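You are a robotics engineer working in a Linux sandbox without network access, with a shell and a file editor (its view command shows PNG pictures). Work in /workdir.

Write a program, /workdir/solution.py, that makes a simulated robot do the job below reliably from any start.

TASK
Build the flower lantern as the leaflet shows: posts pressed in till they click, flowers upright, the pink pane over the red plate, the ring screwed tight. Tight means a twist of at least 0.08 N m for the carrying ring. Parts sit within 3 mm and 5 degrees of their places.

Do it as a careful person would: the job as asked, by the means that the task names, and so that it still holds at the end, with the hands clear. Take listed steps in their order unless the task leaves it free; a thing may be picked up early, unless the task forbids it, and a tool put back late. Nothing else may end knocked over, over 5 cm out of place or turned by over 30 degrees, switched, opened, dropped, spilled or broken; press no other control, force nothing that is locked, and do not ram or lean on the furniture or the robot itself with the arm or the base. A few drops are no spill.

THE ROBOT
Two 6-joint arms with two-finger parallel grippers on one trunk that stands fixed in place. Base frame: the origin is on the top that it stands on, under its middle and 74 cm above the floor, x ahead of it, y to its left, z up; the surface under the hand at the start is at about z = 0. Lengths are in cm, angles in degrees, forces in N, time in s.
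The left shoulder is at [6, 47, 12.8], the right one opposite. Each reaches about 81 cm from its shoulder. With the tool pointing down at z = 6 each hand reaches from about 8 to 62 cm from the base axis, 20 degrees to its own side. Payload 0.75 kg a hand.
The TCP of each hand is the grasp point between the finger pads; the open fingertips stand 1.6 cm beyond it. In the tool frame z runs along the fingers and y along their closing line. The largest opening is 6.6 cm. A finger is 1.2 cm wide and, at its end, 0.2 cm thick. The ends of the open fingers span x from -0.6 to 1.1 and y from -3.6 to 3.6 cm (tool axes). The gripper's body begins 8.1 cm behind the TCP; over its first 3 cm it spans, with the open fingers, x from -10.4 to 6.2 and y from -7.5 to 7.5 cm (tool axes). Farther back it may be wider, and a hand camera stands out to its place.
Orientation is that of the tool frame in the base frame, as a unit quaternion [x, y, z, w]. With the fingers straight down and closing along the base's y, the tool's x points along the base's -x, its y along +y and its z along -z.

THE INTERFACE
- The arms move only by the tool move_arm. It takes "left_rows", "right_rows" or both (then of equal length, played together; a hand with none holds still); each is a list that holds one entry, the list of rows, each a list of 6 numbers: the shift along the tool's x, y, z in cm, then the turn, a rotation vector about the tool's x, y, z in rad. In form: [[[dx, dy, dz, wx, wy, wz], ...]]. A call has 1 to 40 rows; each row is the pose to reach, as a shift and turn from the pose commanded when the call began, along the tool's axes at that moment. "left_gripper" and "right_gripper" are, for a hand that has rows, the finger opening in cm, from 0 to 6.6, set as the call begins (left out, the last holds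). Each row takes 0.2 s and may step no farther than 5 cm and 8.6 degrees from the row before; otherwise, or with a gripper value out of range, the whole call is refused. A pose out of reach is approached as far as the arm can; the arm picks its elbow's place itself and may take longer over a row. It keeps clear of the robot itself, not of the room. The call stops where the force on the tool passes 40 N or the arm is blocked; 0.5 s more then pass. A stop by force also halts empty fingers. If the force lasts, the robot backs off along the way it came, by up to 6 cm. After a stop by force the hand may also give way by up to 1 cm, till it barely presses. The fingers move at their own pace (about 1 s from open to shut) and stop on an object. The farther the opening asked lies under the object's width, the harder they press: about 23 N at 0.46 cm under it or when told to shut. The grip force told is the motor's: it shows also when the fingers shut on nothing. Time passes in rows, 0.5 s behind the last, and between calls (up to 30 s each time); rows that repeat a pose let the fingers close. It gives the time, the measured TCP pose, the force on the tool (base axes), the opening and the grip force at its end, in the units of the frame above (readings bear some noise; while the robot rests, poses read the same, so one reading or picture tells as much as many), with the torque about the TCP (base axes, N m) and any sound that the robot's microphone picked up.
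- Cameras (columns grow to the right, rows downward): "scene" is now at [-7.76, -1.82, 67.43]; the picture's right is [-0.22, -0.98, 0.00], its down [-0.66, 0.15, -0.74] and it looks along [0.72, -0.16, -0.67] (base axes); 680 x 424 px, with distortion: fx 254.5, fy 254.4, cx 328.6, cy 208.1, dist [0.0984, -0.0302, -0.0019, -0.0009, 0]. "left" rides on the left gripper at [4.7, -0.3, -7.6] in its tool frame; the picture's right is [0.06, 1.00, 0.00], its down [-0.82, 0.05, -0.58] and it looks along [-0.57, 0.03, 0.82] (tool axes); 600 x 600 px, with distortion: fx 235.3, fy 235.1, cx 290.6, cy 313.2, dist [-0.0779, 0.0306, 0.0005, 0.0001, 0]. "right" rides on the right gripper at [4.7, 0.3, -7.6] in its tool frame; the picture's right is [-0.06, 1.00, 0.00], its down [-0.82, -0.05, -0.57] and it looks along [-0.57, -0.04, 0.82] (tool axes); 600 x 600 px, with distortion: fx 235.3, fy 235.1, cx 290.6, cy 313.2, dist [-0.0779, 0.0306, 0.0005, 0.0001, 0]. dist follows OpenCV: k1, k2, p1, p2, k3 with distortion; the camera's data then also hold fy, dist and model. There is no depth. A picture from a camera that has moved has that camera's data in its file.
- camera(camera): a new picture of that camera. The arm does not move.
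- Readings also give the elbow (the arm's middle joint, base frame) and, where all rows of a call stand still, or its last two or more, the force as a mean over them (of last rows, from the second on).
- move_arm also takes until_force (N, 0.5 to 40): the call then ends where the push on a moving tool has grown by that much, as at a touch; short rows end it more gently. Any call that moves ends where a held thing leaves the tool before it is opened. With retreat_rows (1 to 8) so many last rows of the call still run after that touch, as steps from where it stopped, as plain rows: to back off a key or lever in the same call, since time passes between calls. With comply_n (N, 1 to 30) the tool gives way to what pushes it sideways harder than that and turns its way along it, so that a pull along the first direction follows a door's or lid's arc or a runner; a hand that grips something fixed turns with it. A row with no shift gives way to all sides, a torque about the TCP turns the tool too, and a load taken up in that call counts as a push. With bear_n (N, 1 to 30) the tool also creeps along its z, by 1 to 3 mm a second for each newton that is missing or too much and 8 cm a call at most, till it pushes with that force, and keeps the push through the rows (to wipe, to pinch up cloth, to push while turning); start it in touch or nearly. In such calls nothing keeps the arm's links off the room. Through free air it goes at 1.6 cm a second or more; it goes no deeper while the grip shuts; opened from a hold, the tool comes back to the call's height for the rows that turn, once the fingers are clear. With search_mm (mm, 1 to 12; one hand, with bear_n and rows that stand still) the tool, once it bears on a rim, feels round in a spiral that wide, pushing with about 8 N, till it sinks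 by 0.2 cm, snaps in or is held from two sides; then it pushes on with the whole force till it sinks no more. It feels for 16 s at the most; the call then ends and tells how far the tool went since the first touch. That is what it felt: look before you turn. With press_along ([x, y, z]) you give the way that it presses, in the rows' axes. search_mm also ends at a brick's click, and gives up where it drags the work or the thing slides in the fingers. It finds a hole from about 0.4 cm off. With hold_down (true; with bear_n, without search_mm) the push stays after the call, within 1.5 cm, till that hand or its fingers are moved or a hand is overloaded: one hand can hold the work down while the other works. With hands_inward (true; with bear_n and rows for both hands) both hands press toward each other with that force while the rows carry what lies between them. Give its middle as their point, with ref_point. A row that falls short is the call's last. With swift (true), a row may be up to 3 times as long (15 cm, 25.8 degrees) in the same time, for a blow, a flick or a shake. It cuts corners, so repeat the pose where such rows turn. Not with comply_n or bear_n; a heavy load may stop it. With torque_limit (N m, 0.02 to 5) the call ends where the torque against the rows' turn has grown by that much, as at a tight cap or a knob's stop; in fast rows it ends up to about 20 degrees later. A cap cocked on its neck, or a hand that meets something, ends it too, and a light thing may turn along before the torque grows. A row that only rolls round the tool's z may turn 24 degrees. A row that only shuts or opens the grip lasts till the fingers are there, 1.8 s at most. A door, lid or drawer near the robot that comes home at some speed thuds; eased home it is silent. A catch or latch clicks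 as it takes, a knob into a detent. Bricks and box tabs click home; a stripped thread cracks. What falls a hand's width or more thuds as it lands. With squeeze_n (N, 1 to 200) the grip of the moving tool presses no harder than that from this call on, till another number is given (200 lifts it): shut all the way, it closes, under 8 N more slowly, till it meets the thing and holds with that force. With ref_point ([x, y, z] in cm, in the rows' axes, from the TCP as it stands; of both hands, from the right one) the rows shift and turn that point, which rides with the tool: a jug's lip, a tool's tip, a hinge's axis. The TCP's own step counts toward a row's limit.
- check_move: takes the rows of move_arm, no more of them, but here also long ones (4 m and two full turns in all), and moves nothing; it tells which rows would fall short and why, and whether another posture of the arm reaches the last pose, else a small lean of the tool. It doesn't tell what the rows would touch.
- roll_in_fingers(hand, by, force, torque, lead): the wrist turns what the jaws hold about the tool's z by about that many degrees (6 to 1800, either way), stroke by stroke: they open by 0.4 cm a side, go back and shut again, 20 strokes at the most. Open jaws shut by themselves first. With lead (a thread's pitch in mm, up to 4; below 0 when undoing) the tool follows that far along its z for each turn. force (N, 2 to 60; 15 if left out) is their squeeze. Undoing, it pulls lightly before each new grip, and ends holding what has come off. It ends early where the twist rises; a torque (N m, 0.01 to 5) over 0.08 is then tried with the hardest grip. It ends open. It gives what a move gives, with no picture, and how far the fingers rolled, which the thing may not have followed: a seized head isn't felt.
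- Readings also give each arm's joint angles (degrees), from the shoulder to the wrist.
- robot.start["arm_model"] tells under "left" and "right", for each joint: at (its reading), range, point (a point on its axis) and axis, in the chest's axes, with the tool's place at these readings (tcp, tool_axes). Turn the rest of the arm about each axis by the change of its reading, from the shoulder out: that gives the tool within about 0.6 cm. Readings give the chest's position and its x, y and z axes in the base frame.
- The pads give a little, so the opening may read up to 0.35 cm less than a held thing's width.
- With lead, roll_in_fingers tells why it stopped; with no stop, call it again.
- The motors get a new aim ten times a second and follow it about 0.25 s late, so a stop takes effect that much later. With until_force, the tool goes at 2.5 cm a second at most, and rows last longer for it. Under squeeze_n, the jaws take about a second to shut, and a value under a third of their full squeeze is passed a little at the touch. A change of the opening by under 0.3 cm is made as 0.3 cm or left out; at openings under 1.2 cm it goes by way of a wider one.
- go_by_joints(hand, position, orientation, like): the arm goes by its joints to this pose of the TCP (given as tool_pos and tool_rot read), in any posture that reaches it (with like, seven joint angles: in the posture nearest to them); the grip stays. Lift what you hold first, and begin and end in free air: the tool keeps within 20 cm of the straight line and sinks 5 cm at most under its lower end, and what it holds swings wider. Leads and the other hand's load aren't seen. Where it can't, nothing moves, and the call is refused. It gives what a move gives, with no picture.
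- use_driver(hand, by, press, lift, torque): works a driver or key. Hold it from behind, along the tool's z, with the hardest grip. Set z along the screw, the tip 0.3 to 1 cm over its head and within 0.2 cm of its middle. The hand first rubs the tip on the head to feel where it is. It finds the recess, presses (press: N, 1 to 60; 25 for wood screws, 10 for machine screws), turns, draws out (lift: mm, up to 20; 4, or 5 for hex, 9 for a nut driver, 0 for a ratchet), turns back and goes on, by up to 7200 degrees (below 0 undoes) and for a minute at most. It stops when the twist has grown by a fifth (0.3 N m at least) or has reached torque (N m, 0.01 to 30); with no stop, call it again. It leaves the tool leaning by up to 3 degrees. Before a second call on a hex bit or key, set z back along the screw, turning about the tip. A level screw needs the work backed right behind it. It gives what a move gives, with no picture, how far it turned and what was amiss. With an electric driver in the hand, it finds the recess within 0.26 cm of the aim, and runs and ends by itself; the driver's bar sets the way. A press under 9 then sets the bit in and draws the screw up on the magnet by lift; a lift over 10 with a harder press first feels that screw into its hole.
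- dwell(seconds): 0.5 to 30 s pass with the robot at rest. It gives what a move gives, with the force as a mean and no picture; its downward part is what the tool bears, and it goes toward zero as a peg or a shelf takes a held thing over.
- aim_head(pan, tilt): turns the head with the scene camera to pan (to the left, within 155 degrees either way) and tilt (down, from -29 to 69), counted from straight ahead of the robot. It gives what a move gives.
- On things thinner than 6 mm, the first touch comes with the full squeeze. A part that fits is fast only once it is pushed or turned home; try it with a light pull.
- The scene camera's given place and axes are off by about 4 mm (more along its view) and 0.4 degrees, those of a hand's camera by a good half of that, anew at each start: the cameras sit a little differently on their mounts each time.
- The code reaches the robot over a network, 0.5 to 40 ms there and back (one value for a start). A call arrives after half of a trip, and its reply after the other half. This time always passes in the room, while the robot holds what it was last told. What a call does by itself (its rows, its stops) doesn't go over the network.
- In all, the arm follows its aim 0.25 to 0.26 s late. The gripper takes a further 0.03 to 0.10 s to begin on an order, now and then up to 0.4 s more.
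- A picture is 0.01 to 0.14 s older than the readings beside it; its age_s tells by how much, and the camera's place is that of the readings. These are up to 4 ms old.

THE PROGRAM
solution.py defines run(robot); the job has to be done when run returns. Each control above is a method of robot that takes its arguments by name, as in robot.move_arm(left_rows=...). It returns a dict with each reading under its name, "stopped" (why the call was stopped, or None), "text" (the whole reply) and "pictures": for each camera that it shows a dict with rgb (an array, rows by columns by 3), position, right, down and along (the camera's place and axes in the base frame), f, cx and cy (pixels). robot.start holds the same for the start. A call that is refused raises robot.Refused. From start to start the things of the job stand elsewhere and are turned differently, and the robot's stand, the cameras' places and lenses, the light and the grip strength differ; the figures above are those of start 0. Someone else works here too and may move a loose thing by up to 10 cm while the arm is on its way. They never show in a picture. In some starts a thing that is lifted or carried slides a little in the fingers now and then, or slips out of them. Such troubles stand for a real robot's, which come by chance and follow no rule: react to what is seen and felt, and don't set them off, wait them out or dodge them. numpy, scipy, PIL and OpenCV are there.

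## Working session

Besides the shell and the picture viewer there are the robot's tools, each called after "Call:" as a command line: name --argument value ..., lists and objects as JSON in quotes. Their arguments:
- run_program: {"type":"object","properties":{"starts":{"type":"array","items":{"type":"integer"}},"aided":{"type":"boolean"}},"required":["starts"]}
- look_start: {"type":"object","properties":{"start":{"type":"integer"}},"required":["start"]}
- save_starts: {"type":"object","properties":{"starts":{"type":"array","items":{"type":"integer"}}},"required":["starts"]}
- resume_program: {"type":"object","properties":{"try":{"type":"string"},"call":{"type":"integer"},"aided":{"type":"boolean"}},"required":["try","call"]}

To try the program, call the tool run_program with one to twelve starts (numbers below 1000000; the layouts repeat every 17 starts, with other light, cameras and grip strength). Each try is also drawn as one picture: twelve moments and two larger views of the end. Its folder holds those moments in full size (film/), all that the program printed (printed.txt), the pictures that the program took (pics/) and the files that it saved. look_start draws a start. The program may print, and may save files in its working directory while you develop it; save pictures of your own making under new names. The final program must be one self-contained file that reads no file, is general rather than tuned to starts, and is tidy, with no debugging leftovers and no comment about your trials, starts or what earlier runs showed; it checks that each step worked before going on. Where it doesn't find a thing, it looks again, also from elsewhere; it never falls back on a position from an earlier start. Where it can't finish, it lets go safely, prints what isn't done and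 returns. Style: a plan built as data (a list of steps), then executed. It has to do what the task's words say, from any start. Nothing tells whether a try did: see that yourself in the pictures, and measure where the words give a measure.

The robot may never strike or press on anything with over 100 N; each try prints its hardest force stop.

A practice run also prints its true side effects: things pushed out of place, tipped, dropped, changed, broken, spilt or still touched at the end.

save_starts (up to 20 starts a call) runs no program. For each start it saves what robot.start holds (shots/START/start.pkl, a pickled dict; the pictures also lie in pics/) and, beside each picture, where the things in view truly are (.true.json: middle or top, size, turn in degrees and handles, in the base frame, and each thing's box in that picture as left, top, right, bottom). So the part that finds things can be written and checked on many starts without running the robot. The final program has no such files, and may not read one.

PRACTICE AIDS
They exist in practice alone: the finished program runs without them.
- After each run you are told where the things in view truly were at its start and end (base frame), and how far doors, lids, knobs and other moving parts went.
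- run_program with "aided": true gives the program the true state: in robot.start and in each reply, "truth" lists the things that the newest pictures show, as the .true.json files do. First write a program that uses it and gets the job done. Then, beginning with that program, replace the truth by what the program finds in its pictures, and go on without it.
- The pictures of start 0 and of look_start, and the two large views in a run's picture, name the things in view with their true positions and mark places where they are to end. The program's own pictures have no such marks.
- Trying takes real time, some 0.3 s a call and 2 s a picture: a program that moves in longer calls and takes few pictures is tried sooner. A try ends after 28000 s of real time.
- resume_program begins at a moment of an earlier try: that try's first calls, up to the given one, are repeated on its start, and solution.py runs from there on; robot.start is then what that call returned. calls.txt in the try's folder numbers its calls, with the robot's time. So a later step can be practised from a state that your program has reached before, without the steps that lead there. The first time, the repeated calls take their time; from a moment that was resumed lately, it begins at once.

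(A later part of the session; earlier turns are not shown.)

```bash
cd /workdir && cat src/e_arm.py src/f_bench.py
```

```text
# -------------------------------------------------------------------------------------- arms

SHOULDERS = {'left': np.array([6., 47., 12.8]), 'right': np.array([6., -47., 12.8])}
UPPER_ARM, FOREARM, HAND = np.array([6., 0., 30.]), 30., 20.
LOWEST, HIGHEST = np.array([-150, -95, 28, -160, 12, -165]), np.array([150, 66, 165, 160, 119, 165])
SAG = np.array([0, -1., -.45, 0, 0, 0])         # command less joint angle, without friction
PLAY = np.array([.12, .8, .3, .15, .1, .15])    # what friction adds to that while a joint moves
GIVE = np.array([0, .125, .143])                # degrees per N, for each cm that a degree lowers the hand
WAIST, SHOULDER, ELBOW = np.eye(6)[:3]
OPEN = 6.6


class Trouble(Exception):
    """A step did not go as it should."""


def require(condition, otherwise):
    if not condition:
        raise Trouble(otherwise)


def links(side, q):
    """The poses of the upper arm, the forearm and the tool at these joint angles."""
    upper = pose(SHOULDERS[side], rot(q[0] * Z) @ rot(q[1] * Y))
    fore = upper @ pose(UPPER_ARM, rot(q[2] * Y))
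    wrist = fore @ pose(FOREARM * Z, rot(q[3] * Z) @ rot(q[4] * Y) @ rot(q[5] * Z))
    return upper, fore, wrist @ pose(HAND * Z)


def joints(side, T):
    """The joint angles for a tool pose, elbow up; the arm is stretched if it falls short."""
    wrist = T[:3, 3] - HAND * T[:3, 2] - SHOULDERS[side]
    upper, crook = norm(UPPER_ARM), np.arctan2(UPPER_ARM[0], UPPER_ARM[2])
    bend = np.arccos(np.clip((wrist @ wrist - upper ** 2 - FOREARM ** 2) / (2 * upper * FOREARM), -1, 1))
    rise = (np.arctan2(norm(wrist[:2]), wrist[2])
            - np.arctan2(FOREARM * np.sin(bend), upper + FOREARM * np.cos(bend)))
    M = (rot(bearing(wrist) * Z) @ rot(np.degrees(rise + bend) * Y)).T @ T[:3, :3]
    return np.r_[bearing(wrist), np.degrees([
        rise - crook, bend + crook, np.arctan2(M[1, 2], M[0, 2]),
        np.arccos(np.clip(M[2, 2], -1, 1)), np.arctan2(M[2, 1], -M[2, 0])])]


def read_pose(reply, side):
    return pose(reply[side + '_tool_pos'], Rotation.from_quat(reply[side + '_tool_rot']).as_matrix())


def between(a, b, step):
    """Even steps from a, which is left out, to b."""
    count = max(1, int(np.ceil(np.max(abs(b - a) / step))))
    return [a + (b - a) * (k + 1) / count for k in range(count)]


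class Arm:
    """Knows where its hand truly is, and moves it in spite of the soft joints.

    q holds the joint angles as read and command those last ordered.  error is what the
    calibration finds: an offset for each joint, a shift of the arm, and a twist of the camera
    on its mount.  load is the body in the fingers.
    """

    def __init__(self, robot, side):
        self.robot, self.side = robot, side
        self.mount = inverse(read_pose(robot.start, side)) @ camera_pose(robot.start['pictures'][side])
        self.error = np.zeros(15)
        self.load, self.grip, self.clicked = None, None, False
        self.note(robot.start)
        self.command = self.q + SAG

    def note(self, reply):
        self.reply = reply
        self.clicked |= any(sound in str(reply.get('heard')) for sound in ('snap', 'click'))
        self.gap = reply[self.side + '_finger_gap']
        self.q = joints(self.side, read_pose(reply, self.side))

    def frames(self, q):
        return [pose(self.error[6:9]) @ T for T in links(self.side, q + self.error[:6])]

    @property
    def T(self):
        return self.frames(self.q)[2]

    @property
    def wind(self):
        """How far the command is wound up against each joint."""
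        return self.command - SAG - self.q

    def camera(self, q):
        return self.frames(q)[2] @ self.mount @ pose(self.error[9:12], rot(self.error[12:]))

    def solve(self, T):
        return joints(self.side, pose(-self.error[6:9]) @ T) - self.error[:6]

    def strain(self, T):
        """Zero for a pose well within reach, 1 at its limit, and infinite beyond."""
        q = self.solve(T)
        room = np.min(np.minimum(q - LOWEST, HIGHEST - q) / [20, 10, 30, 30, 15, 30])
        return max(0., 1 - room) if room > 0 else np.inf

    def bodies(self, q, gap):
        upper, fore, hand = self.frames(q)
        return hand_bodies(hand, gap) + [Body(LIMB, upper), Body(LIMB, fore)]

    def hold(self, body):
        if self.load and self.load.carrier is self:
            self.load.ride(None)
        self.load = body
        if body:
            body.ride(self)

    def bringing(self, T):
        """The tool's pose that puts the load at T."""
        return T @ inverse(self.load.local)

    def send(self, commands, **options):
        """Runs through joint commands, in rows that are short enough."""
        path = [self.command]
        for command in commands:
            step = offset(links(self.side, command)[2], links(self.side, path[-1])[2])
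            count = int(max(norm(step[:3]) / 4, norm(step[3:]) / 7)) + 1
            path += list(np.linspace(path[-1], command, count + 1)[1:])
        for first in range(1, len(path), 40):
            part = path[first:first + 40]
            origin = inverse(links(self.side, self.command)[2])
            steps = [origin @ links(self.side, command)[2] for command in part]
            rows = [np.r_[T[:3, 3], np.radians(rotvec(T))].tolist() for T in steps]
            self.note(self.robot.move_arm(**{self.side + '_rows': [rows]}, **options))
            self.command = self.q.copy() if self.reply['stopped'] else part[-1]
            if self.load and self.gap < .1:
                self.hold(None)
                raise Trouble('the part has slipped from the fingers')
            require(not self.reply['stopped'], f'the {self.side} arm was stopped: {self.reply["stopped"]}')

    def follow(self, path, free=True, **options):
        """Runs through joint angles, leading each joint by its friction."""
        last = self.q
        lead = self.wind.clip(-PLAY, PLAY)
        commands, run = [], np.zeros(6)
        for q in path:
            lead = np.where(abs(q - last) > .02, PLAY * np.sign(q - last), lead)
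            run = np.where(run * (q - last) < 0, 0, run) + q - last
            commands.append(q + SAG + lead)
            last = q
        self.send(commands, **options)
        if free:
            self.command = self.q + SAG + np.where(abs(run) > 1.5, lead, self.wind.clip(-PLAY, PLAY))

    def slide(self, *poses, step=1.5, **options):
        """Moves the hand along straight lines."""
        self.follow([self.solve(nudged(a, twist)) for a, b in zip((self.T, *poses), poses)
                     for twist in between(np.zeros(6), offset(b, a), np.repeat([step, 3 * step], 3))], **options)

    def settle(self, T, within=.15):
        """Slides to a pose in free air, and makes up for what the hand falls short."""
        for _ in range(4):
            self.slide(T)
            if norm(self.T[:3, 3] - T[:3, 3]) < within:
                break

    def fingers(self, opening, squeeze=200):
        if opening:
            self.hold(None)
        self.send([self.command], **{self.side + '_gripper': opening, 'squeeze_n': squeeze})

    def gains(self, point):
        """Where a point of the load is, and how far a degree of waist, shoulder and elbow moves it."""
        local = apply(self.load.local, point)
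        place = apply(self.T, local)
        return place, np.transpose([apply(self.frames(self.q + axis)[2], local) - place
                                    for axis in (WAIST, SHOULDER, ELBOW)])

    def urged(self, turns):
        """The command that takes up the friction of waist, shoulder and elbow and adds these turns."""
        turns = np.r_[turns, 0, 0, 0]
        way = np.sign(turns)
        return self.command + way * np.maximum(PLAY - way * self.wind, 0) + turns

    def aim(self, point, target, within):
        """Works waist and elbow till the shoulder alone would swing a point of the load onto target.

        The wrist's joints, which move in jerks, are left alone.
        """
        last = np.zeros(3)
        for _ in range(6):
            place, gains = self.gains(point)
            turns = np.linalg.solve(gains, target - place)
            print('    aim', turns * norm(gains.T), self.wind[:3])  #dbg
            turns *= (abs(turns) * norm(gains.T) > within) * [.7, 0, .7]
            if not turns.any():
                return
            onward = turns * last > 0
            self.send([self.urged(turns * ~onward) + np.r_[turns * onward, 0, 0, 0]])
            last = np.where(turns, turns, last)

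    def dip(self, point, height):
        """Swings a point of the load down toward a height by the shoulder; gives the height it reaches."""
        place, gains = self.gains(point)
        self.send(between(self.command, self.urged([0, (height - place[2]) / gains[2, 1], 0]), .25))
        return self.gains(point)[0][2]

    def press(self, force):
        """Pushes down harder and harder, up to a force or till something clicks, without straying."""
        start, steps = self.q, int(np.ceil(force / 4))
        drops = [self.T[2, 3] - self.frames(start + axis)[2][2, 3] for axis in (WAIST, SHOULDER, ELBOW)]
        turns = force / steps * GIVE * drops
        self.send([self.urged(turns)])
        for _ in range(steps - 1):
            print('    press', self.q - start, self.reply[self.side + '_contact_force'], self.wind)  #dbg
            if self.clicked:
                break
            self.send([self.command + .7 * (start - self.q) + np.r_[turns, 0, 0, 0]])

    def relax(self):
        self.send([self.q + SAG])
# ------------------------------------------------------------------------------------- bench

LEAFLET = Body(Shape('white', [np.r_[outline(12.5, 27, 0, 18, -4.5), outline(6, 27, 27, 11.5, -4.5)]]), pose())
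PARTS = [ROOF, *PANES.values(), POST, POST, POST, POST, LIGHT, RING]
ARM_DOUBT = np.array([1, 1, 1, 3, 3, 3, .7, .7, .7, .3, .3, .3, .25, .25, .25])
NEAR = np.array([.5, .5, .4, 2., 2., 3.])       # the doubt in a pose just found
STEADY = np.array([.3, .3, .2, .4, .4, 1.5])    # the same for the base
STATIONS = (0, 20, 0), (-35, 35, 50), (-30, 50, -40), (0, 50, 0), (30, 50, 40), (35, 35, -50)
PARKED = (42, 40, 25), -35, 0       # place, heading and tilt of the left hand; the right mirrors it
OUTLOOKS = ([((50, 22, 22), -25, 0), ((34, 14, 25), 10, 0), PARKED],
            [((56, 34, 20), -65, 15), ((50, 4, 24), -35, 30), ((31, 30, 22), -10, 0), PARKED])


class Bench:
    """The robot, and what it knows of the things on the table."""

    def __init__(self, robot):
        self.robot = robot
        self.arms = self.left, self.right = Arm(robot, 'left'), Arm(robot, 'right')
        self.tints = {name: View(picture).table_tint() for name, picture in robot.start['pictures'].items()}
        self.head = camera_pose(robot.start['pictures']['scene'])
        self.base = None
        self.plate = None       # the turn about the base's z that brings its -y side to the red plate
        self.parts, self.holders = [], []
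        self.witness = None     # the arm whose camera watches the other at work on the lantern
        self.floor = 15.        # the height that travelling hands keep above

    @property
    def things(self):
        return self.parts + self.holders + ([self.base] if self.base else [])

    @property
    def framework(self):
        """The base and those of its parts that have no play on it."""
        return [self.base] + self.fitted(POST) + self.fitted(ROOF)

    def others(self, *bodies):
        return [thing for thing in self.things if thing not in bodies]

    def fitted(self, shape):
        return [part for part in self.parts if part.shape is shape and part.carrier is self.base]

    def other(self, arm):
        return self.right if arm is self.left else self.left

    def part(self, shape):
        """A part of this shape that is still to be fitted: one in a hand, or else the leftmost."""
        parts = [part for part in self.parts if part.shape is shape and part.carrier is not self.base]
        require(parts, 'the part is not in sight')
        return max(parts, key=lambda part: (part.carrier is not None, part.middle[1]))

    def clearance(self, arm, q, gap=None, spare=()):
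        """How near the arm and its load come to anything but the spare bodies, up to 3 cm."""
        own = arm.bodies(q, gap or arm.gap)
        palm, other = own[0], self.other(arm)
        if arm.load and arm.load not in spare:
            own.append(Body(arm.load.shape, palm.T @ arm.load.local))
        scene = self.others(arm.load, *spare) + [LEAFLET]
        if other not in spare:
            scene += other.bodies(other.q, other.gap)
        return min(palm.bottom - BOARD, *(a.gap(b) for a in own for b in scene))

    def travel(self, arm, T):
        """Takes a hand to a pose by its joints, over whatever is in the way."""
        def room(q):
            tip = arm.frames(q)[2]
            bottom = Body(arm.load.shape, tip @ arm.load.local).bottom if arm.load else tip[2, 3] - 2
            return min(self.clearance(arm, q), bottom - self.floor)

        start, goal = arm.q, arm.solve(T)
        if abs(start - goal).max() < 1.5:
            return
        margin = min(2., room(start), room(goal)) - .3
        for lift in (0, 5, 10, 15, 22, 30, 40):
            stops = start, start - lift * SHOULDER, goal - lift * SHOULDER, goal
            path = [q for a, b in zip(stops, stops[1:]) if abs(a - b).max() > .01
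                    for q in between(a, b, [3, 3, 4, 6, 6, 7])]
            if all(room(q) > margin for q in path):
                return arm.follow(path)
        raise Trouble(f'the {arm.side} arm has no free way')

    def mirrored(self, arm, place, heading, tilt):
        out = 1 if arm is self.left else -1
        return tool(np.multiply(place, [1, out, 1]), heading * out, tilt)

    def park(self, arm):
        self.witness = None
        self.travel(arm, self.mirrored(arm, *PARKED))

    def is_free(self, arm, T, spare=()):
        return arm.strain(T) < .8 and self.clearance(arm, arm.solve(T), spare=spare) > 2.5

    def look(self, arm=None):
        """A view from this arm's camera, or from the head."""
        name = arm.side if arm else 'scene'
        view = View(self.robot.camera(camera=name)['pictures'][name])
        if arm:
            arm.q = joints(arm.side, view.T @ inverse(arm.mount))
        view.T = arm.camera(arm.q) if arm else self.head
        view.tint = self.tints[name]
        for each in self.arms:
            view.hands += each.bodies(each.q, each.gap)[slice(1, 3) if each is arm else slice(None)]
        return view

    def outlook(self, eyes, target, arms, spare=()):
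        """An arm and a pose from which it sees target, with its camera at one of the first eyes."""
        options = []
        for arm, (rank, eye), turn, tilt, roll in itertools.product(
                arms, enumerate(eyes), (-60, -30, 0, 30, 60), (0, 15, 30, 45, 60), range(-120, 121, 30)):
            T = tool(eye, bearing(eye - SHOULDERS[arm.side]) + turn, tilt, roll) @ pose(-arm.mount[:3, 3])
            sight = apply(inverse(T @ arm.mount), target)
            aside = norm((sight[:2] / sight[2] - [0, -.6]) / [.8, .3])
            if sight[2] > 0 and aside < 1:
                options.append((aside + arm.strain(T) + abs(roll) / 200 + rank / 5, arm, T))
        for _, arm, T in sorted(options, key=lambda option: option[0]):
            if self.is_free(arm, T, spare):
                return arm, T
        raise Trouble('there is no place to look from')

    def call_witness(self, arm):
        """Has the other hand watch the lantern from where it sees most of what this hand cannot."""
        middle = np.r_[arm.T[:2, 3], 15]
        eyes = [middle + apply(spin(turn), (out, 0, up))
                for turn in range(90, 151, 15) for out, up in ((24, 14), (24, 20))]
        eyes.sort(key=lambda eye: -abs(unit(eye - middle) @ arm.T[:3, 1]))
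        self.witness, T = self.outlook(eyes, middle, [self.other(arm)])
        self.travel(self.witness, T)

    def refit(self, views, body, slack):
        """Corrects a body's pose from views, and tells how well they bear it out."""
        def rated(T, slack, reaches):
            body.T = T
            return fit(views, marks, others, {body: slack}, reaches), body.T

        def best():
            return max(results, key=lambda result: result[0])

        marks = self.framework if body is self.base else [body]
        others, start = self.others(body), body.T
        results = [rated(start, slack, (7, 5, 3, 2, 2))]
        if best()[0] < .85:
            results.append(rated(start, slack, (18, 13, 9, 6, 4, 3, 2, 2)))
        if best()[0] < .85:
            matcher = Matcher(views, body.shape, others, body.middle)
            starts = [start]
            if body.carrier:
                starts.append(matcher.climb(start, np.array([.4, .2, .4, 0, 4, 0]), frame=body.carrier.T))
            steps = np.array([.3, .3, .3, 2, 2, 2] if body.carrier else [.8, .8, .4, 0, 0, 4])
            results += [rated(matcher.climb(T, steps), slack, (5, 3, 2, 2)) for T in starts]
        if body.shape is POST:
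            T = best()[1]
            results += [rated(T @ pose(shift * Z), slack / 3, (2, 2, 2)) for shift in (-.5, -.3, -.15, .15, .3, .5)]
        support, body.T = best() if best()[0] > .5 else (0., start)
        print('  refit', body.shape.colour, [v.number for v in views], np.array([r[0] for r in results]), offset(body.T, start))  #dbg
        return support

    def align(self, view):
        """Corrects a view's pose by where it shows the lantern; tells how well it does show it."""
        known = self.base.T
        support = self.refit([view], self.base, STEADY)
        view.T, self.base.T = known @ inverse(self.base.T) @ view.T, known
        return support

    def spot_base(self):
        """The base as the head sees it, and that view."""
        view = self.look()
        base = seek([view], BASE, [])
        require(base, 'the base is not in sight')
        fit([view], [base], [], {base: LOOSE * [1, 1, .01, .01, .01, 1]}, (4, 3, 2, 2))
        return base, view

    def take_station(self, arm, target, turn, tilt, roll):
        """Points a hand at target from above, turned from the arm's own bearing by turn."""
        heading = bearing(target - SHOULDERS[arm.side]) + turn
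        for angle in sorted(range(0, 65, 5), key=lambda angle: abs(angle - tilt)):
            T = tool(target, heading, angle, roll) @ pose(-21 / np.cos(np.radians(angle)) * Z)
            if self.is_free(arm, T, self.arms):
                return self.travel(arm, T)

    def calibrate(self):
        """Finds the errors of both arms and of the head from pictures of the base."""
        for arm in self.arms:
            self.park(arm)
        base, _ = self.spot_base()
        first, sights = base.T, []
        for arm in self.arms:
            for station in STATIONS:
                self.take_station(arm, apply(base.T, BASE_TOP * Z), *station)
                view, seen = self.look(arm), Body(BASE, base.T)
                if self.refit([view], seen, LOOSE):
                    edges = Outline(view, seen, [])
                    edges.search(2)
                    edges.weight *= edges.seen & (abs(edges.errors()[1]) < 1.2)
                    sights.append((arm, arm.q, edges))
                    misfit = self.adjust(sights, base, first)
            self.park(arm)
            require(sum(sight[0] is arm for sight in sights) > 3, 'the base is not seen by the hand')
        again, view = self.spot_base()
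        print('calibrated', len(sights), misfit, again.T[:3, 3] - first[:3, 3], self.left.error, self.right.error)  #dbg
        require(norm(again.T[:3, 3] - first[:3, 3]) < .4 and misfit < 1, 'the base has been moved')
        fit([view], [base], [], {view: np.full(6, .5)})
        self.head, self.base = view.T, base

    def adjust(self, sights, base, first):
        """Fits the arms' errors and the base's place to all sights; gives the misfit in pixels."""
        def residuals(x):
            self.left.error, self.right.error = x[:30].reshape(2, 15) * ARM_DOUBT
            base.T = nudged(first, np.r_[x[30:32], 0, 0, 0, 2 * x[32]])
            errors = []
            for arm, q, edges in sights:
                edges.view.T, edges.body = arm.camera(q), base
                errors.append(edges.errors()[1] * np.sqrt(edges.weight))
            return np.concatenate(errors + [x])

        errors = residuals(least_squares(residuals, np.zeros(33), max_nfev=8).x)
        return np.sqrt(np.mean(errors[:-33] ** 2))

    def survey(self):
        """Finds the base and every part that is neither fitted nor held."""
        for arm in self.arms:
            self.park(arm)
        views, self.floor = [self.look()], 15.
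        for outlooks in OUTLOOKS:
            for arm in self.arms:
                for T in (self.mirrored(arm, *outlook) for outlook in outlooks):
                    if not arm.load and self.is_free(arm, T, self.arms):
                        self.travel(arm, T)
                        views.append(self.look(arm))
            missing = self.take_stock(views)
            if not missing:
                break
        self.floor = 3.
        self.holders = [Body(HOLDERS[part.shape], upright(part.T)) for part in self.parts
                        if part.shape in HOLDERS and not part.carrier and self.base.gap(part) > 1]

    def take_stock(self, views):
        """Finds all loose things anew in views, first where they were; gives the shapes that they don't show."""
        guesses = [part for part in self.parts if not part.carrier]
        self.parts = [part for part in self.parts if part.carrier]
        if fit(views, [self.base], self.parts, {self.base: RESTING}, (4, 3, 2, 2)) < .5:
            found = seek(views, BASE, [])
            require(found, 'the base is not in sight')
            self.base.T = nearest(found.T, self.base.T)
        for guess in guesses:
            found, trust = study(views, guess, self.things)
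            tell(self, found, 'again %.2f' % trust)  #dbg
            if trust > .55 and all(found.gap(part) > -.3 for part in self.parts if not part.carrier):
                self.parts.append(found)
        wanted, missing = list(PARTS), []
        for part in self.parts:
            wanted.remove(part.shape)
        for shape in wanted:
            found = seek(views, shape, self.things)
            tell(self, found, 'survey') if found else print('missing', shape.colour)  #dbg
            if found:
                self.parts.append(found)
            else:
                missing.append(shape)
        return missing
```

```bash
cd /workdir && cat src/g_hand.py src/h_steps.py src/i_plan.py
```

```text
# ---------------------------------------------------------------------------------- handling

# A way to take a part: the tool's pose in the part's frame, what speaks against it, the opening
# to come with, the opening that then holds the part, and how far the part is lifted at first.
Grip = collections.namedtuple('Grip', 'T cost opening width lift')


def grips(point, headings, tilts, depth, opening, width, lift, cost=0.):
    """Grips whose fingers cross a point depth beyond the TCP; the first tilt is the best."""
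    return [Grip(tool(point, heading, tilt) @ pose(-depth * Z), cost + abs(tilt - tilts[0]) / 40,
                 opening, width, lift) for heading in headings for tilt in tilts]


HALVES, QUARTERS, ALL_ROUND = (0, 180), (0, 90, 180, 270), range(0, 360, 15)
BASE_GRIPS = [grip for turn in QUARTERS for grip in grips(
    apply(spin(turn), (0, -4.4, 1.6)), (turn, turn + 180), (20, 10, 30, 40), 1.6, OPEN, 4.85, .4)]
LIGHT_GRIPS = grips(2.2 * Z, ALL_ROUND, (25, 0, 12, 35, 45, 55), 1, 5.2, 3.65, 4)
ANY_HEADING, ANY_TILT = range(0, 360, 8), sorted(range(-42, 49, 6), key=abs)
CRAMPED_LIGHT_GRIPS = (grips(2.7 * Z, ANY_HEADING, ANY_TILT, 1.2, 4.7, 3.65, 2.5)
                       + grips(3.8 * Z, ANY_HEADING, ANY_TILT, 1.2, 2, .8, 2.5, 1.))    # by the flame
POST_GRIPS = grips(11.4 * Z, QUARTERS, (15, 5, 25, 35), 0, 4, 1.75, 3)
PANE_SIDE_GRIPS = [grip for turn in HALVES for height in (8.6, 9.4) for grip in grips(
    apply(spin(turn), (-3.8, 0, height)), [turn], (70, 65, 75), 0, 2, .35, 13.5)]
PANE_TOP_GRIPS = grips(10.4 * Z, HALVES, (25, 20), .4, 2, .35, 0)
ROOF_GRIPS = grips(5.3 * Z, QUARTERS, (25, 15, 35), .8, 5, 3.15, 4)
STANDING_RING_GRIPS = grips(2.5 * Z, (90, 270), (50, 40), 1, 5, 3.45, 4)
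LYING_RING_GRIPS = [grip._replace(T=grip.T @ spin(turn)) for turn in HALVES
                    for grip in grips(2.5 * Z, (90, 270), (95, 101, 90), 1.15, 5, 3.45, 5)]
RING_TOP_GRIPS = grips(2.9 * Z, HALVES, [0], 0, 2, .4, 0)

STANDOFF = 5.5      # how far from a part the hand stops to look


def outpost(T, grip):
    """Where a hand looks before it goes to T: behind it, and beside it for a part that is thin."""
    aside = -4 * np.sign(T[0, 1]) if grip.width < .5 else 0
    return T @ pose((0, aside, -STANDOFF))


def effort(bench, arm, poses, opening, spare, limit):
    """What it costs a hand to be at these poses, for its reach and for lack of room; it stops at a limit."""
    strain = cost = max(map(arm.strain, poses))
    for T in poses:
        if cost < limit:
            room = bench.clearance(arm, arm.solve(T), opening, spare)
            cost = max(cost, strain + max(0, 1.8 - room) ** 2) if room > 0 else np.inf
    return cost


def easiest(bench, arm, body, hold, goals, height, limit=np.inf):
    """The cost and index of the goal to which a hand that holds a body at hold brings it most easily.

    The body must come from height above the goal.
    """
    options, best = [], (limit, None)
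    for index, goal in enumerate(goals):
        poses = goal @ hold, raised(goal, height) @ hold
        turning = abs(arm.solve(poses[0]) - arm.solve(body.T @ hold))[3:].max() / 400
        options.append((turning + max(map(arm.strain, poses)), turning, index, poses))
    for least, turning, index, poses in sorted(options, key=lambda option: option[0]):
        if least < best[0]:
            cost = turning + effort(bench, arm, poses, 3., [body, bench.base, bench.other(arm)], best[0] - turning)
            best = (cost, index) if cost < best[0] else best
    return best


def choose(bench, body, arms, ways, goals, height, limit=np.inf):
    """The arm and the grip by which a body is most easily brought to one of the goals, or None."""
    options = []
    for arm, grip in itertools.product(arms, ways):
        T = body.T @ grip.T
        poses = T, outpost(T, grip), raised(T, grip.lift)
        cost = grip.cost + min(.5, norm(offset(poses[1], arm.T) / np.repeat([10, 100], 3)))
        options.append((cost + max(map(arm.strain, poses)), cost, arm, grip, poses))
    best = None
    for least, cost, arm, grip, poses in sorted(options, key=lambda option: option[0]):
        if least < limit:
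            other = bench.other(arm)
            cost += effort(bench, arm, poses, grip.opening, [body] if other.load else [body, other], limit - cost)
            more, index = easiest(bench, arm, body, grip.T, goals, height, limit - cost) if cost < limit else (0, None)
            if index is not None:
                best, limit = (arm, grip), cost + more
    if best: print('  choose', best[0].side, 'cost %.2f tilt %.0f heading %.0f' % (limit, 180 - lean(body.T @ best[1].T), bearing(-(body.T @ best[1].T)[:3, 0])))  #dbg
    return best


def examine(bench, arm, body):
    """Finds from close by how a body lies, loose or in the other hand."""
    view = bench.look(arm)
    trust = bench.refit([view], body, NEAR)
    if trust < .8 and not body.carrier:
        seen, merit = study([view], body, bench.others(body))
        if merit > max(trust, .6):
            body.T = seen.T
            trust = bench.refit([view], body, NEAR)
    tell(bench, body, '  examine %d trust %.2f' % (view.number, trust))  #dbg
    require(trust, 'the part is not where it was')


def pick(bench, body, arms, ways, goals, height):
    """Takes a body, from its place or from the other hand, by a grip that suits one of the goals."""
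    for looks in range(5):
        choice = choose(bench, body, arms, ways, goals, height)
        require(choice, 'there is no way to take hold of the part')
        arm, grip = choice
        ready, other = outpost(body.T @ grip.T, grip), bench.other(arm)
        if looks and norm(offset(ready, arm.T) / np.repeat([2, 15], 3)) < 1:
            break
        require(looks < 4, 'it is not clear how the part lies')
        if not other.load:
            bench.park(other)
        bench.travel(arm, ready)
        arm.fingers(OPEN)
        examine(bench, arm, body)
    arm.fingers(grip.opening)
    arm.slide(body.T @ grip.T @ pose(-3.5 * Z), body.T @ grip.T)
    arm.settle(body.T @ grip.T)
    print('  at grasp', offset(arm.T, body.T @ grip.T))  #dbg
    arm.fingers(0)
    print('  gap', arm.gap, arm.reply[arm.side + '_finger_force'], offset(arm.T, body.T @ grip.T))  #dbg
    arm.grip = grip
    if not max(.15, grip.width * .93 - .2) < arm.gap < grip.width * 1.07 + .25:
        release(arm)
        raise Trouble('the fingers have missed the part')
    arm.hold(body)
    if other.load is body:
        release(other)
        bench.park(other)
    else:
        arm.slide(raised(arm.T, grip.lift), step=1)


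def take(bench, body, arms, ways, goals, height):
    """Has a body in one of these hands; gives that arm, and the goal that it reaches most easily."""
    if body.carrier not in arms:
        pick(bench, body, arms, ways, goals, height)
    arm = body.carrier
    index = easiest(bench, arm, body, inverse(body.local), goals, height)[1]
    require(index is not None, 'the part cannot be brought to its place')
    return arm, goals[index]


def release(arm):
    """Opens the fingers and draws back."""
    arm.fingers(arm.grip.opening)
    arm.slide(arm.T @ pose(-STANDOFF * Z))


def free_spots(bench, body):
    """The places in the middle of the table that are farthest from other things."""
    def room(spot):
        return min(other.distance(spot[None])[0] for other in bench.others(body))

    return sorted(grid((38, -2), (55, 8), 4).reshape(-1, 3), key=room, reverse=True)[:8]


def set_down(bench, arm, T):
    bench.travel(arm, arm.bringing(raised(T, 4)))
    arm.slide(arm.bringing(raised(T, .3)), step=1, free=False)
    release(arm)


def check(bench, arm, part):
    """Measures a part and the lantern against each other, with the witness if there is one."""
    base, views = bench.base, [bench.look(arm)]
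    slack = {base: STEADY, part: NEAR}
    seen = bench.refit(views, base, STEADY)
    if bench.witness:
        views.append(bench.look(bench.witness))
        slack[views[1]] = STEADY
        seen = bench.align(views[1])
    require(seen, 'the lantern is not where it was')
    require(bench.refit(views, part, NEAR), 'the part is not where it should be')
    if bench.witness:
        support = fit(views, bench.framework + [part], bench.things, slack, (5, 3, 2, 2))
        print('  joint %.2f' % support)  #dbg
    rel(bench, part)  #dbg
# ------------------------------------------------------------------------------------- steps

WORKPLACE = np.array([40.5, -11.5, 0])      # the right hand can work all round the lantern here
MEETING = np.array([38., 0., 10.])          # where the left hand passes a pane to the right
ROOF_SEAT = POST_TOP - .75


def bring_base(bench):
    """Slides the base to where the right hand can work on it, with its sides along x and y."""
    base = bench.base

    def room(T):
        return min(Body(BASE, T).gap(other) - (2 if other.shape is LIGHT else 0) for other in bench.others(base))

    places = [pose(WORKPLACE + shift) for shift in sorted(grid((-2, -2), (2.1, 2.1), 1).reshape(-1, 3), key=norm)]
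    place = max(places, key=lambda T: min(room(T), .8))
    arm, goal = take(bench, base, bench.arms, BASE_GRIPS, [place @ spin(turn) for turn in QUARTERS], 1)
    half = nudged(base.T, offset(raised(goal, .4), base.T) / 2)
    half = max((pose(shift) @ half for shift in (0 * X, 2 * Y, -2 * Y, 2 * X, -2 * X)), key=lambda T: min(room(T), .8))
    arm.slide(arm.bringing(half), arm.bringing(raised(goal, .4)), step=1)
    arm.settle(arm.bringing(goal))
    release(arm)
    examine(bench, arm, base)
    base.T = nearest(base.T, place)
    require(norm(offset(base.T, place) / [1.5, 1.5, 1, 2, 2, 8]) < 1, 'the base has not followed')


def fetch(bench, shape, arms, ways, seat, turns, height):
    """Brings a part to height above its seat on the base; gives the arm, and the seat as it is turned."""
    base = bench.base
    arm, goal = take(bench, bench.part(shape), arms, ways, [base.T @ seat @ spin(turn) for turn in turns], height)
    seat = inverse(base.T) @ goal
    bench.park(bench.other(arm))
    bench.travel(arm, arm.bringing(raised(base.T @ seat, height)))
    return arm, seat


def is_at(bench, part, seat, within):
    error = offset(part.T, bench.base.T @ seat)
    print('  is_at', error)  #dbg
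    return norm(error[:3]) < within and norm(error[3:5]) < 10 * within


def enter(bench, arm, mouth, point, within):
    """Feeds a point of the load into its opening; mouth is the load's pose on the base as it gets there."""
    target = apply(bench.base.T @ mouth, point)
    arm.aim(point, target, within)
    print('  aimed', arm.gains(point)[0] - target, offset(arm.load.T, bench.base.T @ mouth)[3:])  #dbg
    for push in (.5, .8):
        height = arm.dip(point, target[2] - push)
        print('  dip', arm.gains(point)[0] - target, arm.reply[arm.side + '_contact_force'], arm.wind)  #dbg
        if height < target[2] - .3:
            return True
    return False


def lodge(bench, arm, stages, point, within):
    """Looks, aims and tries till the load has gone through these poses on the base.

    At the first of them, a point of the load is at the mouth of its opening.
    """
    part, base = arm.load, bench.base
    check(bench, arm, part)
    for _ in range(6):
        arm.settle(arm.bringing(raised(base.T @ stages[0], .7)))
        check(bench, arm, part)
        if not is_at(bench, part, raised(stages[0], .7), .5):
            continue
        if enter(bench, arm, stages[0], point, within):
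            arm.slide(*(arm.bringing(base.T @ stage) for stage in stages[1:]), step=.3, free=False)
            print('  in', offset(part.T, base.T @ stages[-1]), arm.reply[arm.side + '_contact_force'], arm.wind)  #dbg
            check(bench, arm, part)
            if is_at(bench, part, stages[-1], .5):
                return
            arm.slide(raised(arm.T, (base.T @ stages[0])[2, 3] - part.T[2, 3] + 1), step=.5)
            check(bench, arm, part)
    raise Trouble('the part does not enter its place')


def leave(bench, arm, seat):
    """Lets go of the load, and makes sure by a picture that it sits in its place."""
    part = arm.load
    release(arm)
    part.T = bench.base.T @ seat
    check(bench, arm, part)
    require(is_at(bench, part, seat, .5), 'the part does not sit in its place')
    part.ride(bench.base)
    part.local = seat


def fit_light(bench):
    """Sets the light into the well; if it stands cramped, it is first put down in the open."""
    light, seat = bench.part(LIGHT), pose(WELL_FLOOR * Z)
    goals = [bench.base.T @ seat @ spin(turn) for turn in ALL_ROUND]
    if not light.carrier and not choose(bench, light, bench.arms, LIGHT_GRIPS, goals, 4.5, 3.5):
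        goals = [pose(spot) @ spin(turn) for spot in free_spots(bench, light) for turn in ALL_ROUND[::3]]
        set_down(bench, *take(bench, light, bench.arms, CRAMPED_LIGHT_GRIPS, goals, 4))
    arm, seat = fetch(bench, LIGHT, bench.arms, LIGHT_GRIPS, seat, ALL_ROUND, 4.5)
    lodge(bench, arm, [raised(seat, BASE_TOP - WELL_FLOOR), raised(seat, .25)], np.zeros(3), .1)
    leave(bench, arm, seat)


def fit_post(bench, x, y):
    """Sets a post into a socket and presses it in till it clicks, at need with shut fingers."""
    socket = pose((x * SOCKET, y * SOCKET, SOCKET_FLOOR))
    arm, seat = fetch(bench, POST, [bench.right], POST_GRIPS, socket, QUARTERS, 4)
    arm.clicked = False
    lodge(bench, arm, [raised(seat, BASE_TOP - SOCKET_FLOOR), raised(seat, .1)], np.zeros(3), .08)
    arm.press(16)
    arm.relax()
    print('  clicked', arm.clicked)  #dbg
    leave(bench, arm, seat)
    for force in (24, 30):
        if not arm.clicked:
            top = apply(bench.base.T @ seat, 12.7 * Z)
            tip = tool(top, bearing(top - SHOULDERS[arm.side]), 8) @ pose(-1.6 * Z)
            arm.fingers(0)
            arm.slide(raised(tip, 1.5))
            arm.settle(raised(tip, .6))
            arm.slide(tip, free=False)
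            arm.press(force)
            arm.relax()
            arm.slide(raised(tip, 4))
            print('  clicked', arm.clicked)  #dbg


def find_plate(bench):
    """Looks at the sides of the base in turn for the red plate."""
    for turn in (0, 270, 180, 90):
        side = bench.base.T @ spin(turn)
        eyes = [apply(side, (x, -7 - out, height)) for x in (0, -7, 7) for out, height in ((14, 24), (9, 26))]
        arm, T = bench.outlook(eyes, apply(side, (0, -7, 1.2)), bench.arms, bench.arms)
        bench.park(bench.other(arm))
        bench.travel(arm, T)
        view = bench.look(arm)
        require(bench.align(view), 'the lantern is not where it was')
        samples = apply(side, [(x, -6.9, z) for x in (-1.2, -.6, 0, .6, 1.2) for z in (.8, 1.2, 1.6)])
        print('  plate', view.number, turn, view.at(view.share('red'), view.project(samples)).mean())  #dbg
        if view.at(view.share('red'), view.project(samples)).mean() > .4:
            bench.plate = turn
            return
    raise Trouble('the red plate is not in sight')


def offer(bench, part, ways, goals):
    """Has the left hand hold a part out to the right hand, unless that has it already."""
    if part.carrier is not bench.right:
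        arm, goal = take(bench, part, [bench.left], ways, goals, 0)
        bench.park(bench.right)
        bench.travel(arm, arm.bringing(goal))


def fit_pane(bench, colour, turn):
    """Slides a pane down between two posts, at a turn from the red plate, one corner first."""
    pane, base = bench.part(PANES[colour]), bench.base
    offer(bench, pane, PANE_SIDE_GRIPS, [pose(MEETING) @ spin(90 + half) for half in HALVES])
    slot = spin(bench.plate + turn) @ pose((0, -SOCKET, BASE_TOP))
    arm, seat = fetch(bench, pane.shape, [bench.right], PANE_TOP_GRIPS, slot, HALVES, 14)
    bench.call_witness(arm)
    checkpoint(bench, 'above_' + colour)  #dbg
    near = np.sign(apply(inverse(pane.T), arm.camera(arm.q)[:3, 3])[0])
    corner = near * 4.2 * X

    def cocked(angle, inward, depth):
        """The pane with its near corner lowest, inward of the groove's floor and depth below its mouth."""
        place = corner - near * (inward - .05) * X + (POST_TOP - BASE_TOP - depth) * Z
        return seat @ pose(place) @ spin(near * angle, Y) @ pose(-corner)

    stages = (4.5, .22, 0), (4.5, -.15, .5), (4, -.15, 1.1), (0, .05, 2.5)
    lodge(bench, arm, [cocked(*stage) for stage in stages], corner, .08)
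    arm.slide(arm.bringing(raised(base.T @ seat, .2)), step=.8, free=False)
    print('  down', offset(pane.T, base.T @ seat), arm.reply['right_contact_force'], arm.wind)  #dbg
    leave(bench, arm, seat)


def fit_roof(bench):
    arm, seat = fetch(bench, ROOF, [bench.right], ROOF_GRIPS, pose(ROOF_SEAT * Z), QUARTERS, 4)
    bench.call_witness(arm)
    checkpoint(bench, 'above_roof')  #dbg
    lodge(bench, arm, [raised(seat, POST_TOP - ROOF_SEAT), seat], np.zeros(3), .1)
    leave(bench, arm, seat)


def fit_ring(bench):
    ring = bench.part(RING)
    if not ring.carrier and lean(ring.T) < 45:
        place = np.r_[ring.middle[:2], ring.bottom]
        goals = [pose(place) @ T for tilt in (90, -90) for T in resting(RING, [0], tilt, ALL_ROUND)]
        set_down(bench, *take(bench, ring, [bench.left], STANDING_RING_GRIPS, goals, 4))
        examine(bench, bench.left, ring)
    offer(bench, ring, LYING_RING_GRIPS, [raised(pose(MEETING), 6) @ spin(25, X) @ spin(half - 20) for half in HALVES])
    seat = pose((ROOF_SEAT + 5.95) * Z)
    arm, seat = fetch(bench, RING, [bench.right], RING_TOP_GRIPS, seat, ALL_ROUND, 3)
    bench.call_witness(arm)
    checkpoint(bench, 'above_ring')  #dbg
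    check(bench, arm, ring)
# -------------------------------------------------------------------------------------- plan

PLAN = [
    ('calibrate the arms', Bench.calibrate),
    ('find the parts', Bench.survey),
    ('bring the base to the workplace', bring_base),
    ('set the light into the well', fit_light),
    ('press in the far left post', fit_post, 1, 1),
    ('press in the far right post', fit_post, 1, -1),
    ('press in the near left post', fit_post, -1, 1),
    ('press in the near right post', fit_post, -1, -1),
    ('find the red plate', find_plate),
    ('slide in the blue pane', fit_pane, 'blue', 180),
    ('slide in the yellow pane', fit_pane, 'yellow', -90),
    ('slide in the green pane', fit_pane, 'green', 90),
    ('slide in the pink pane', fit_pane, 'pink', 0),
    ('put on the roof', fit_roof),
    ('set the ring on its stud', fit_ring),
]
ATTEMPTS = 4


def get_clear(bench):
    """Raises each hand, an empty one first, till it and its load are clear of other things."""
    for arm in sorted(bench.arms, key=lambda arm: arm.load is not None):
        if not arm.load and arm.gap < 1.5:
            arm.fingers(2)
        for _ in range(5):
            if bench.clearance(arm, arm.q) < 1.5 and arm.strain(raised(arm.T, 3)) < np.inf:
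                arm.slide(raised(arm.T, 3), step=1)


def carry_out(bench, title, action, *arguments):
    """Does one step, and after any trouble looks at everything anew and tries again."""
    for attempt in range(ATTEMPTS):
        try:
            if attempt and bench.base:
                get_clear(bench)
                bench.survey()
            action(bench, *arguments)
            checkpoint(bench, title)  #dbg
            return True
        except (Trouble, bench.robot.Refused) as trouble:
            print(f'Trouble in trying to {title}: {trouble}')
            print(traceback.format_exc()); checkpoint(bench, 'trouble%d' % bench.robot.n)  #dbg
    return False


def withdraw(bench):
    """Puts down whatever is still held, and takes the hands away."""
    for arm in bench.arms:
        try:
            get_clear(bench)
            if arm.load:
                shift = free_spots(bench, arm.load)[0] - np.r_[arm.load.middle[:2], arm.load.bottom]
                set_down(bench, arm, pose(shift) @ arm.load.T)
            bench.park(arm)
        except (Trouble, bench.robot.Refused) as trouble:
            print(f'Trouble in withdrawing the {arm.side} hand: {trouble}')


def run(robot):
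    bench = Bench(robot)
    undone = list(itertools.dropwhile(lambda step: carry_out(bench, *step), PLAN))
    withdraw(bench)
    print('Not done: ' + '; '.join(step[0] for step in undone) if undone else 'The lantern is built.')
```

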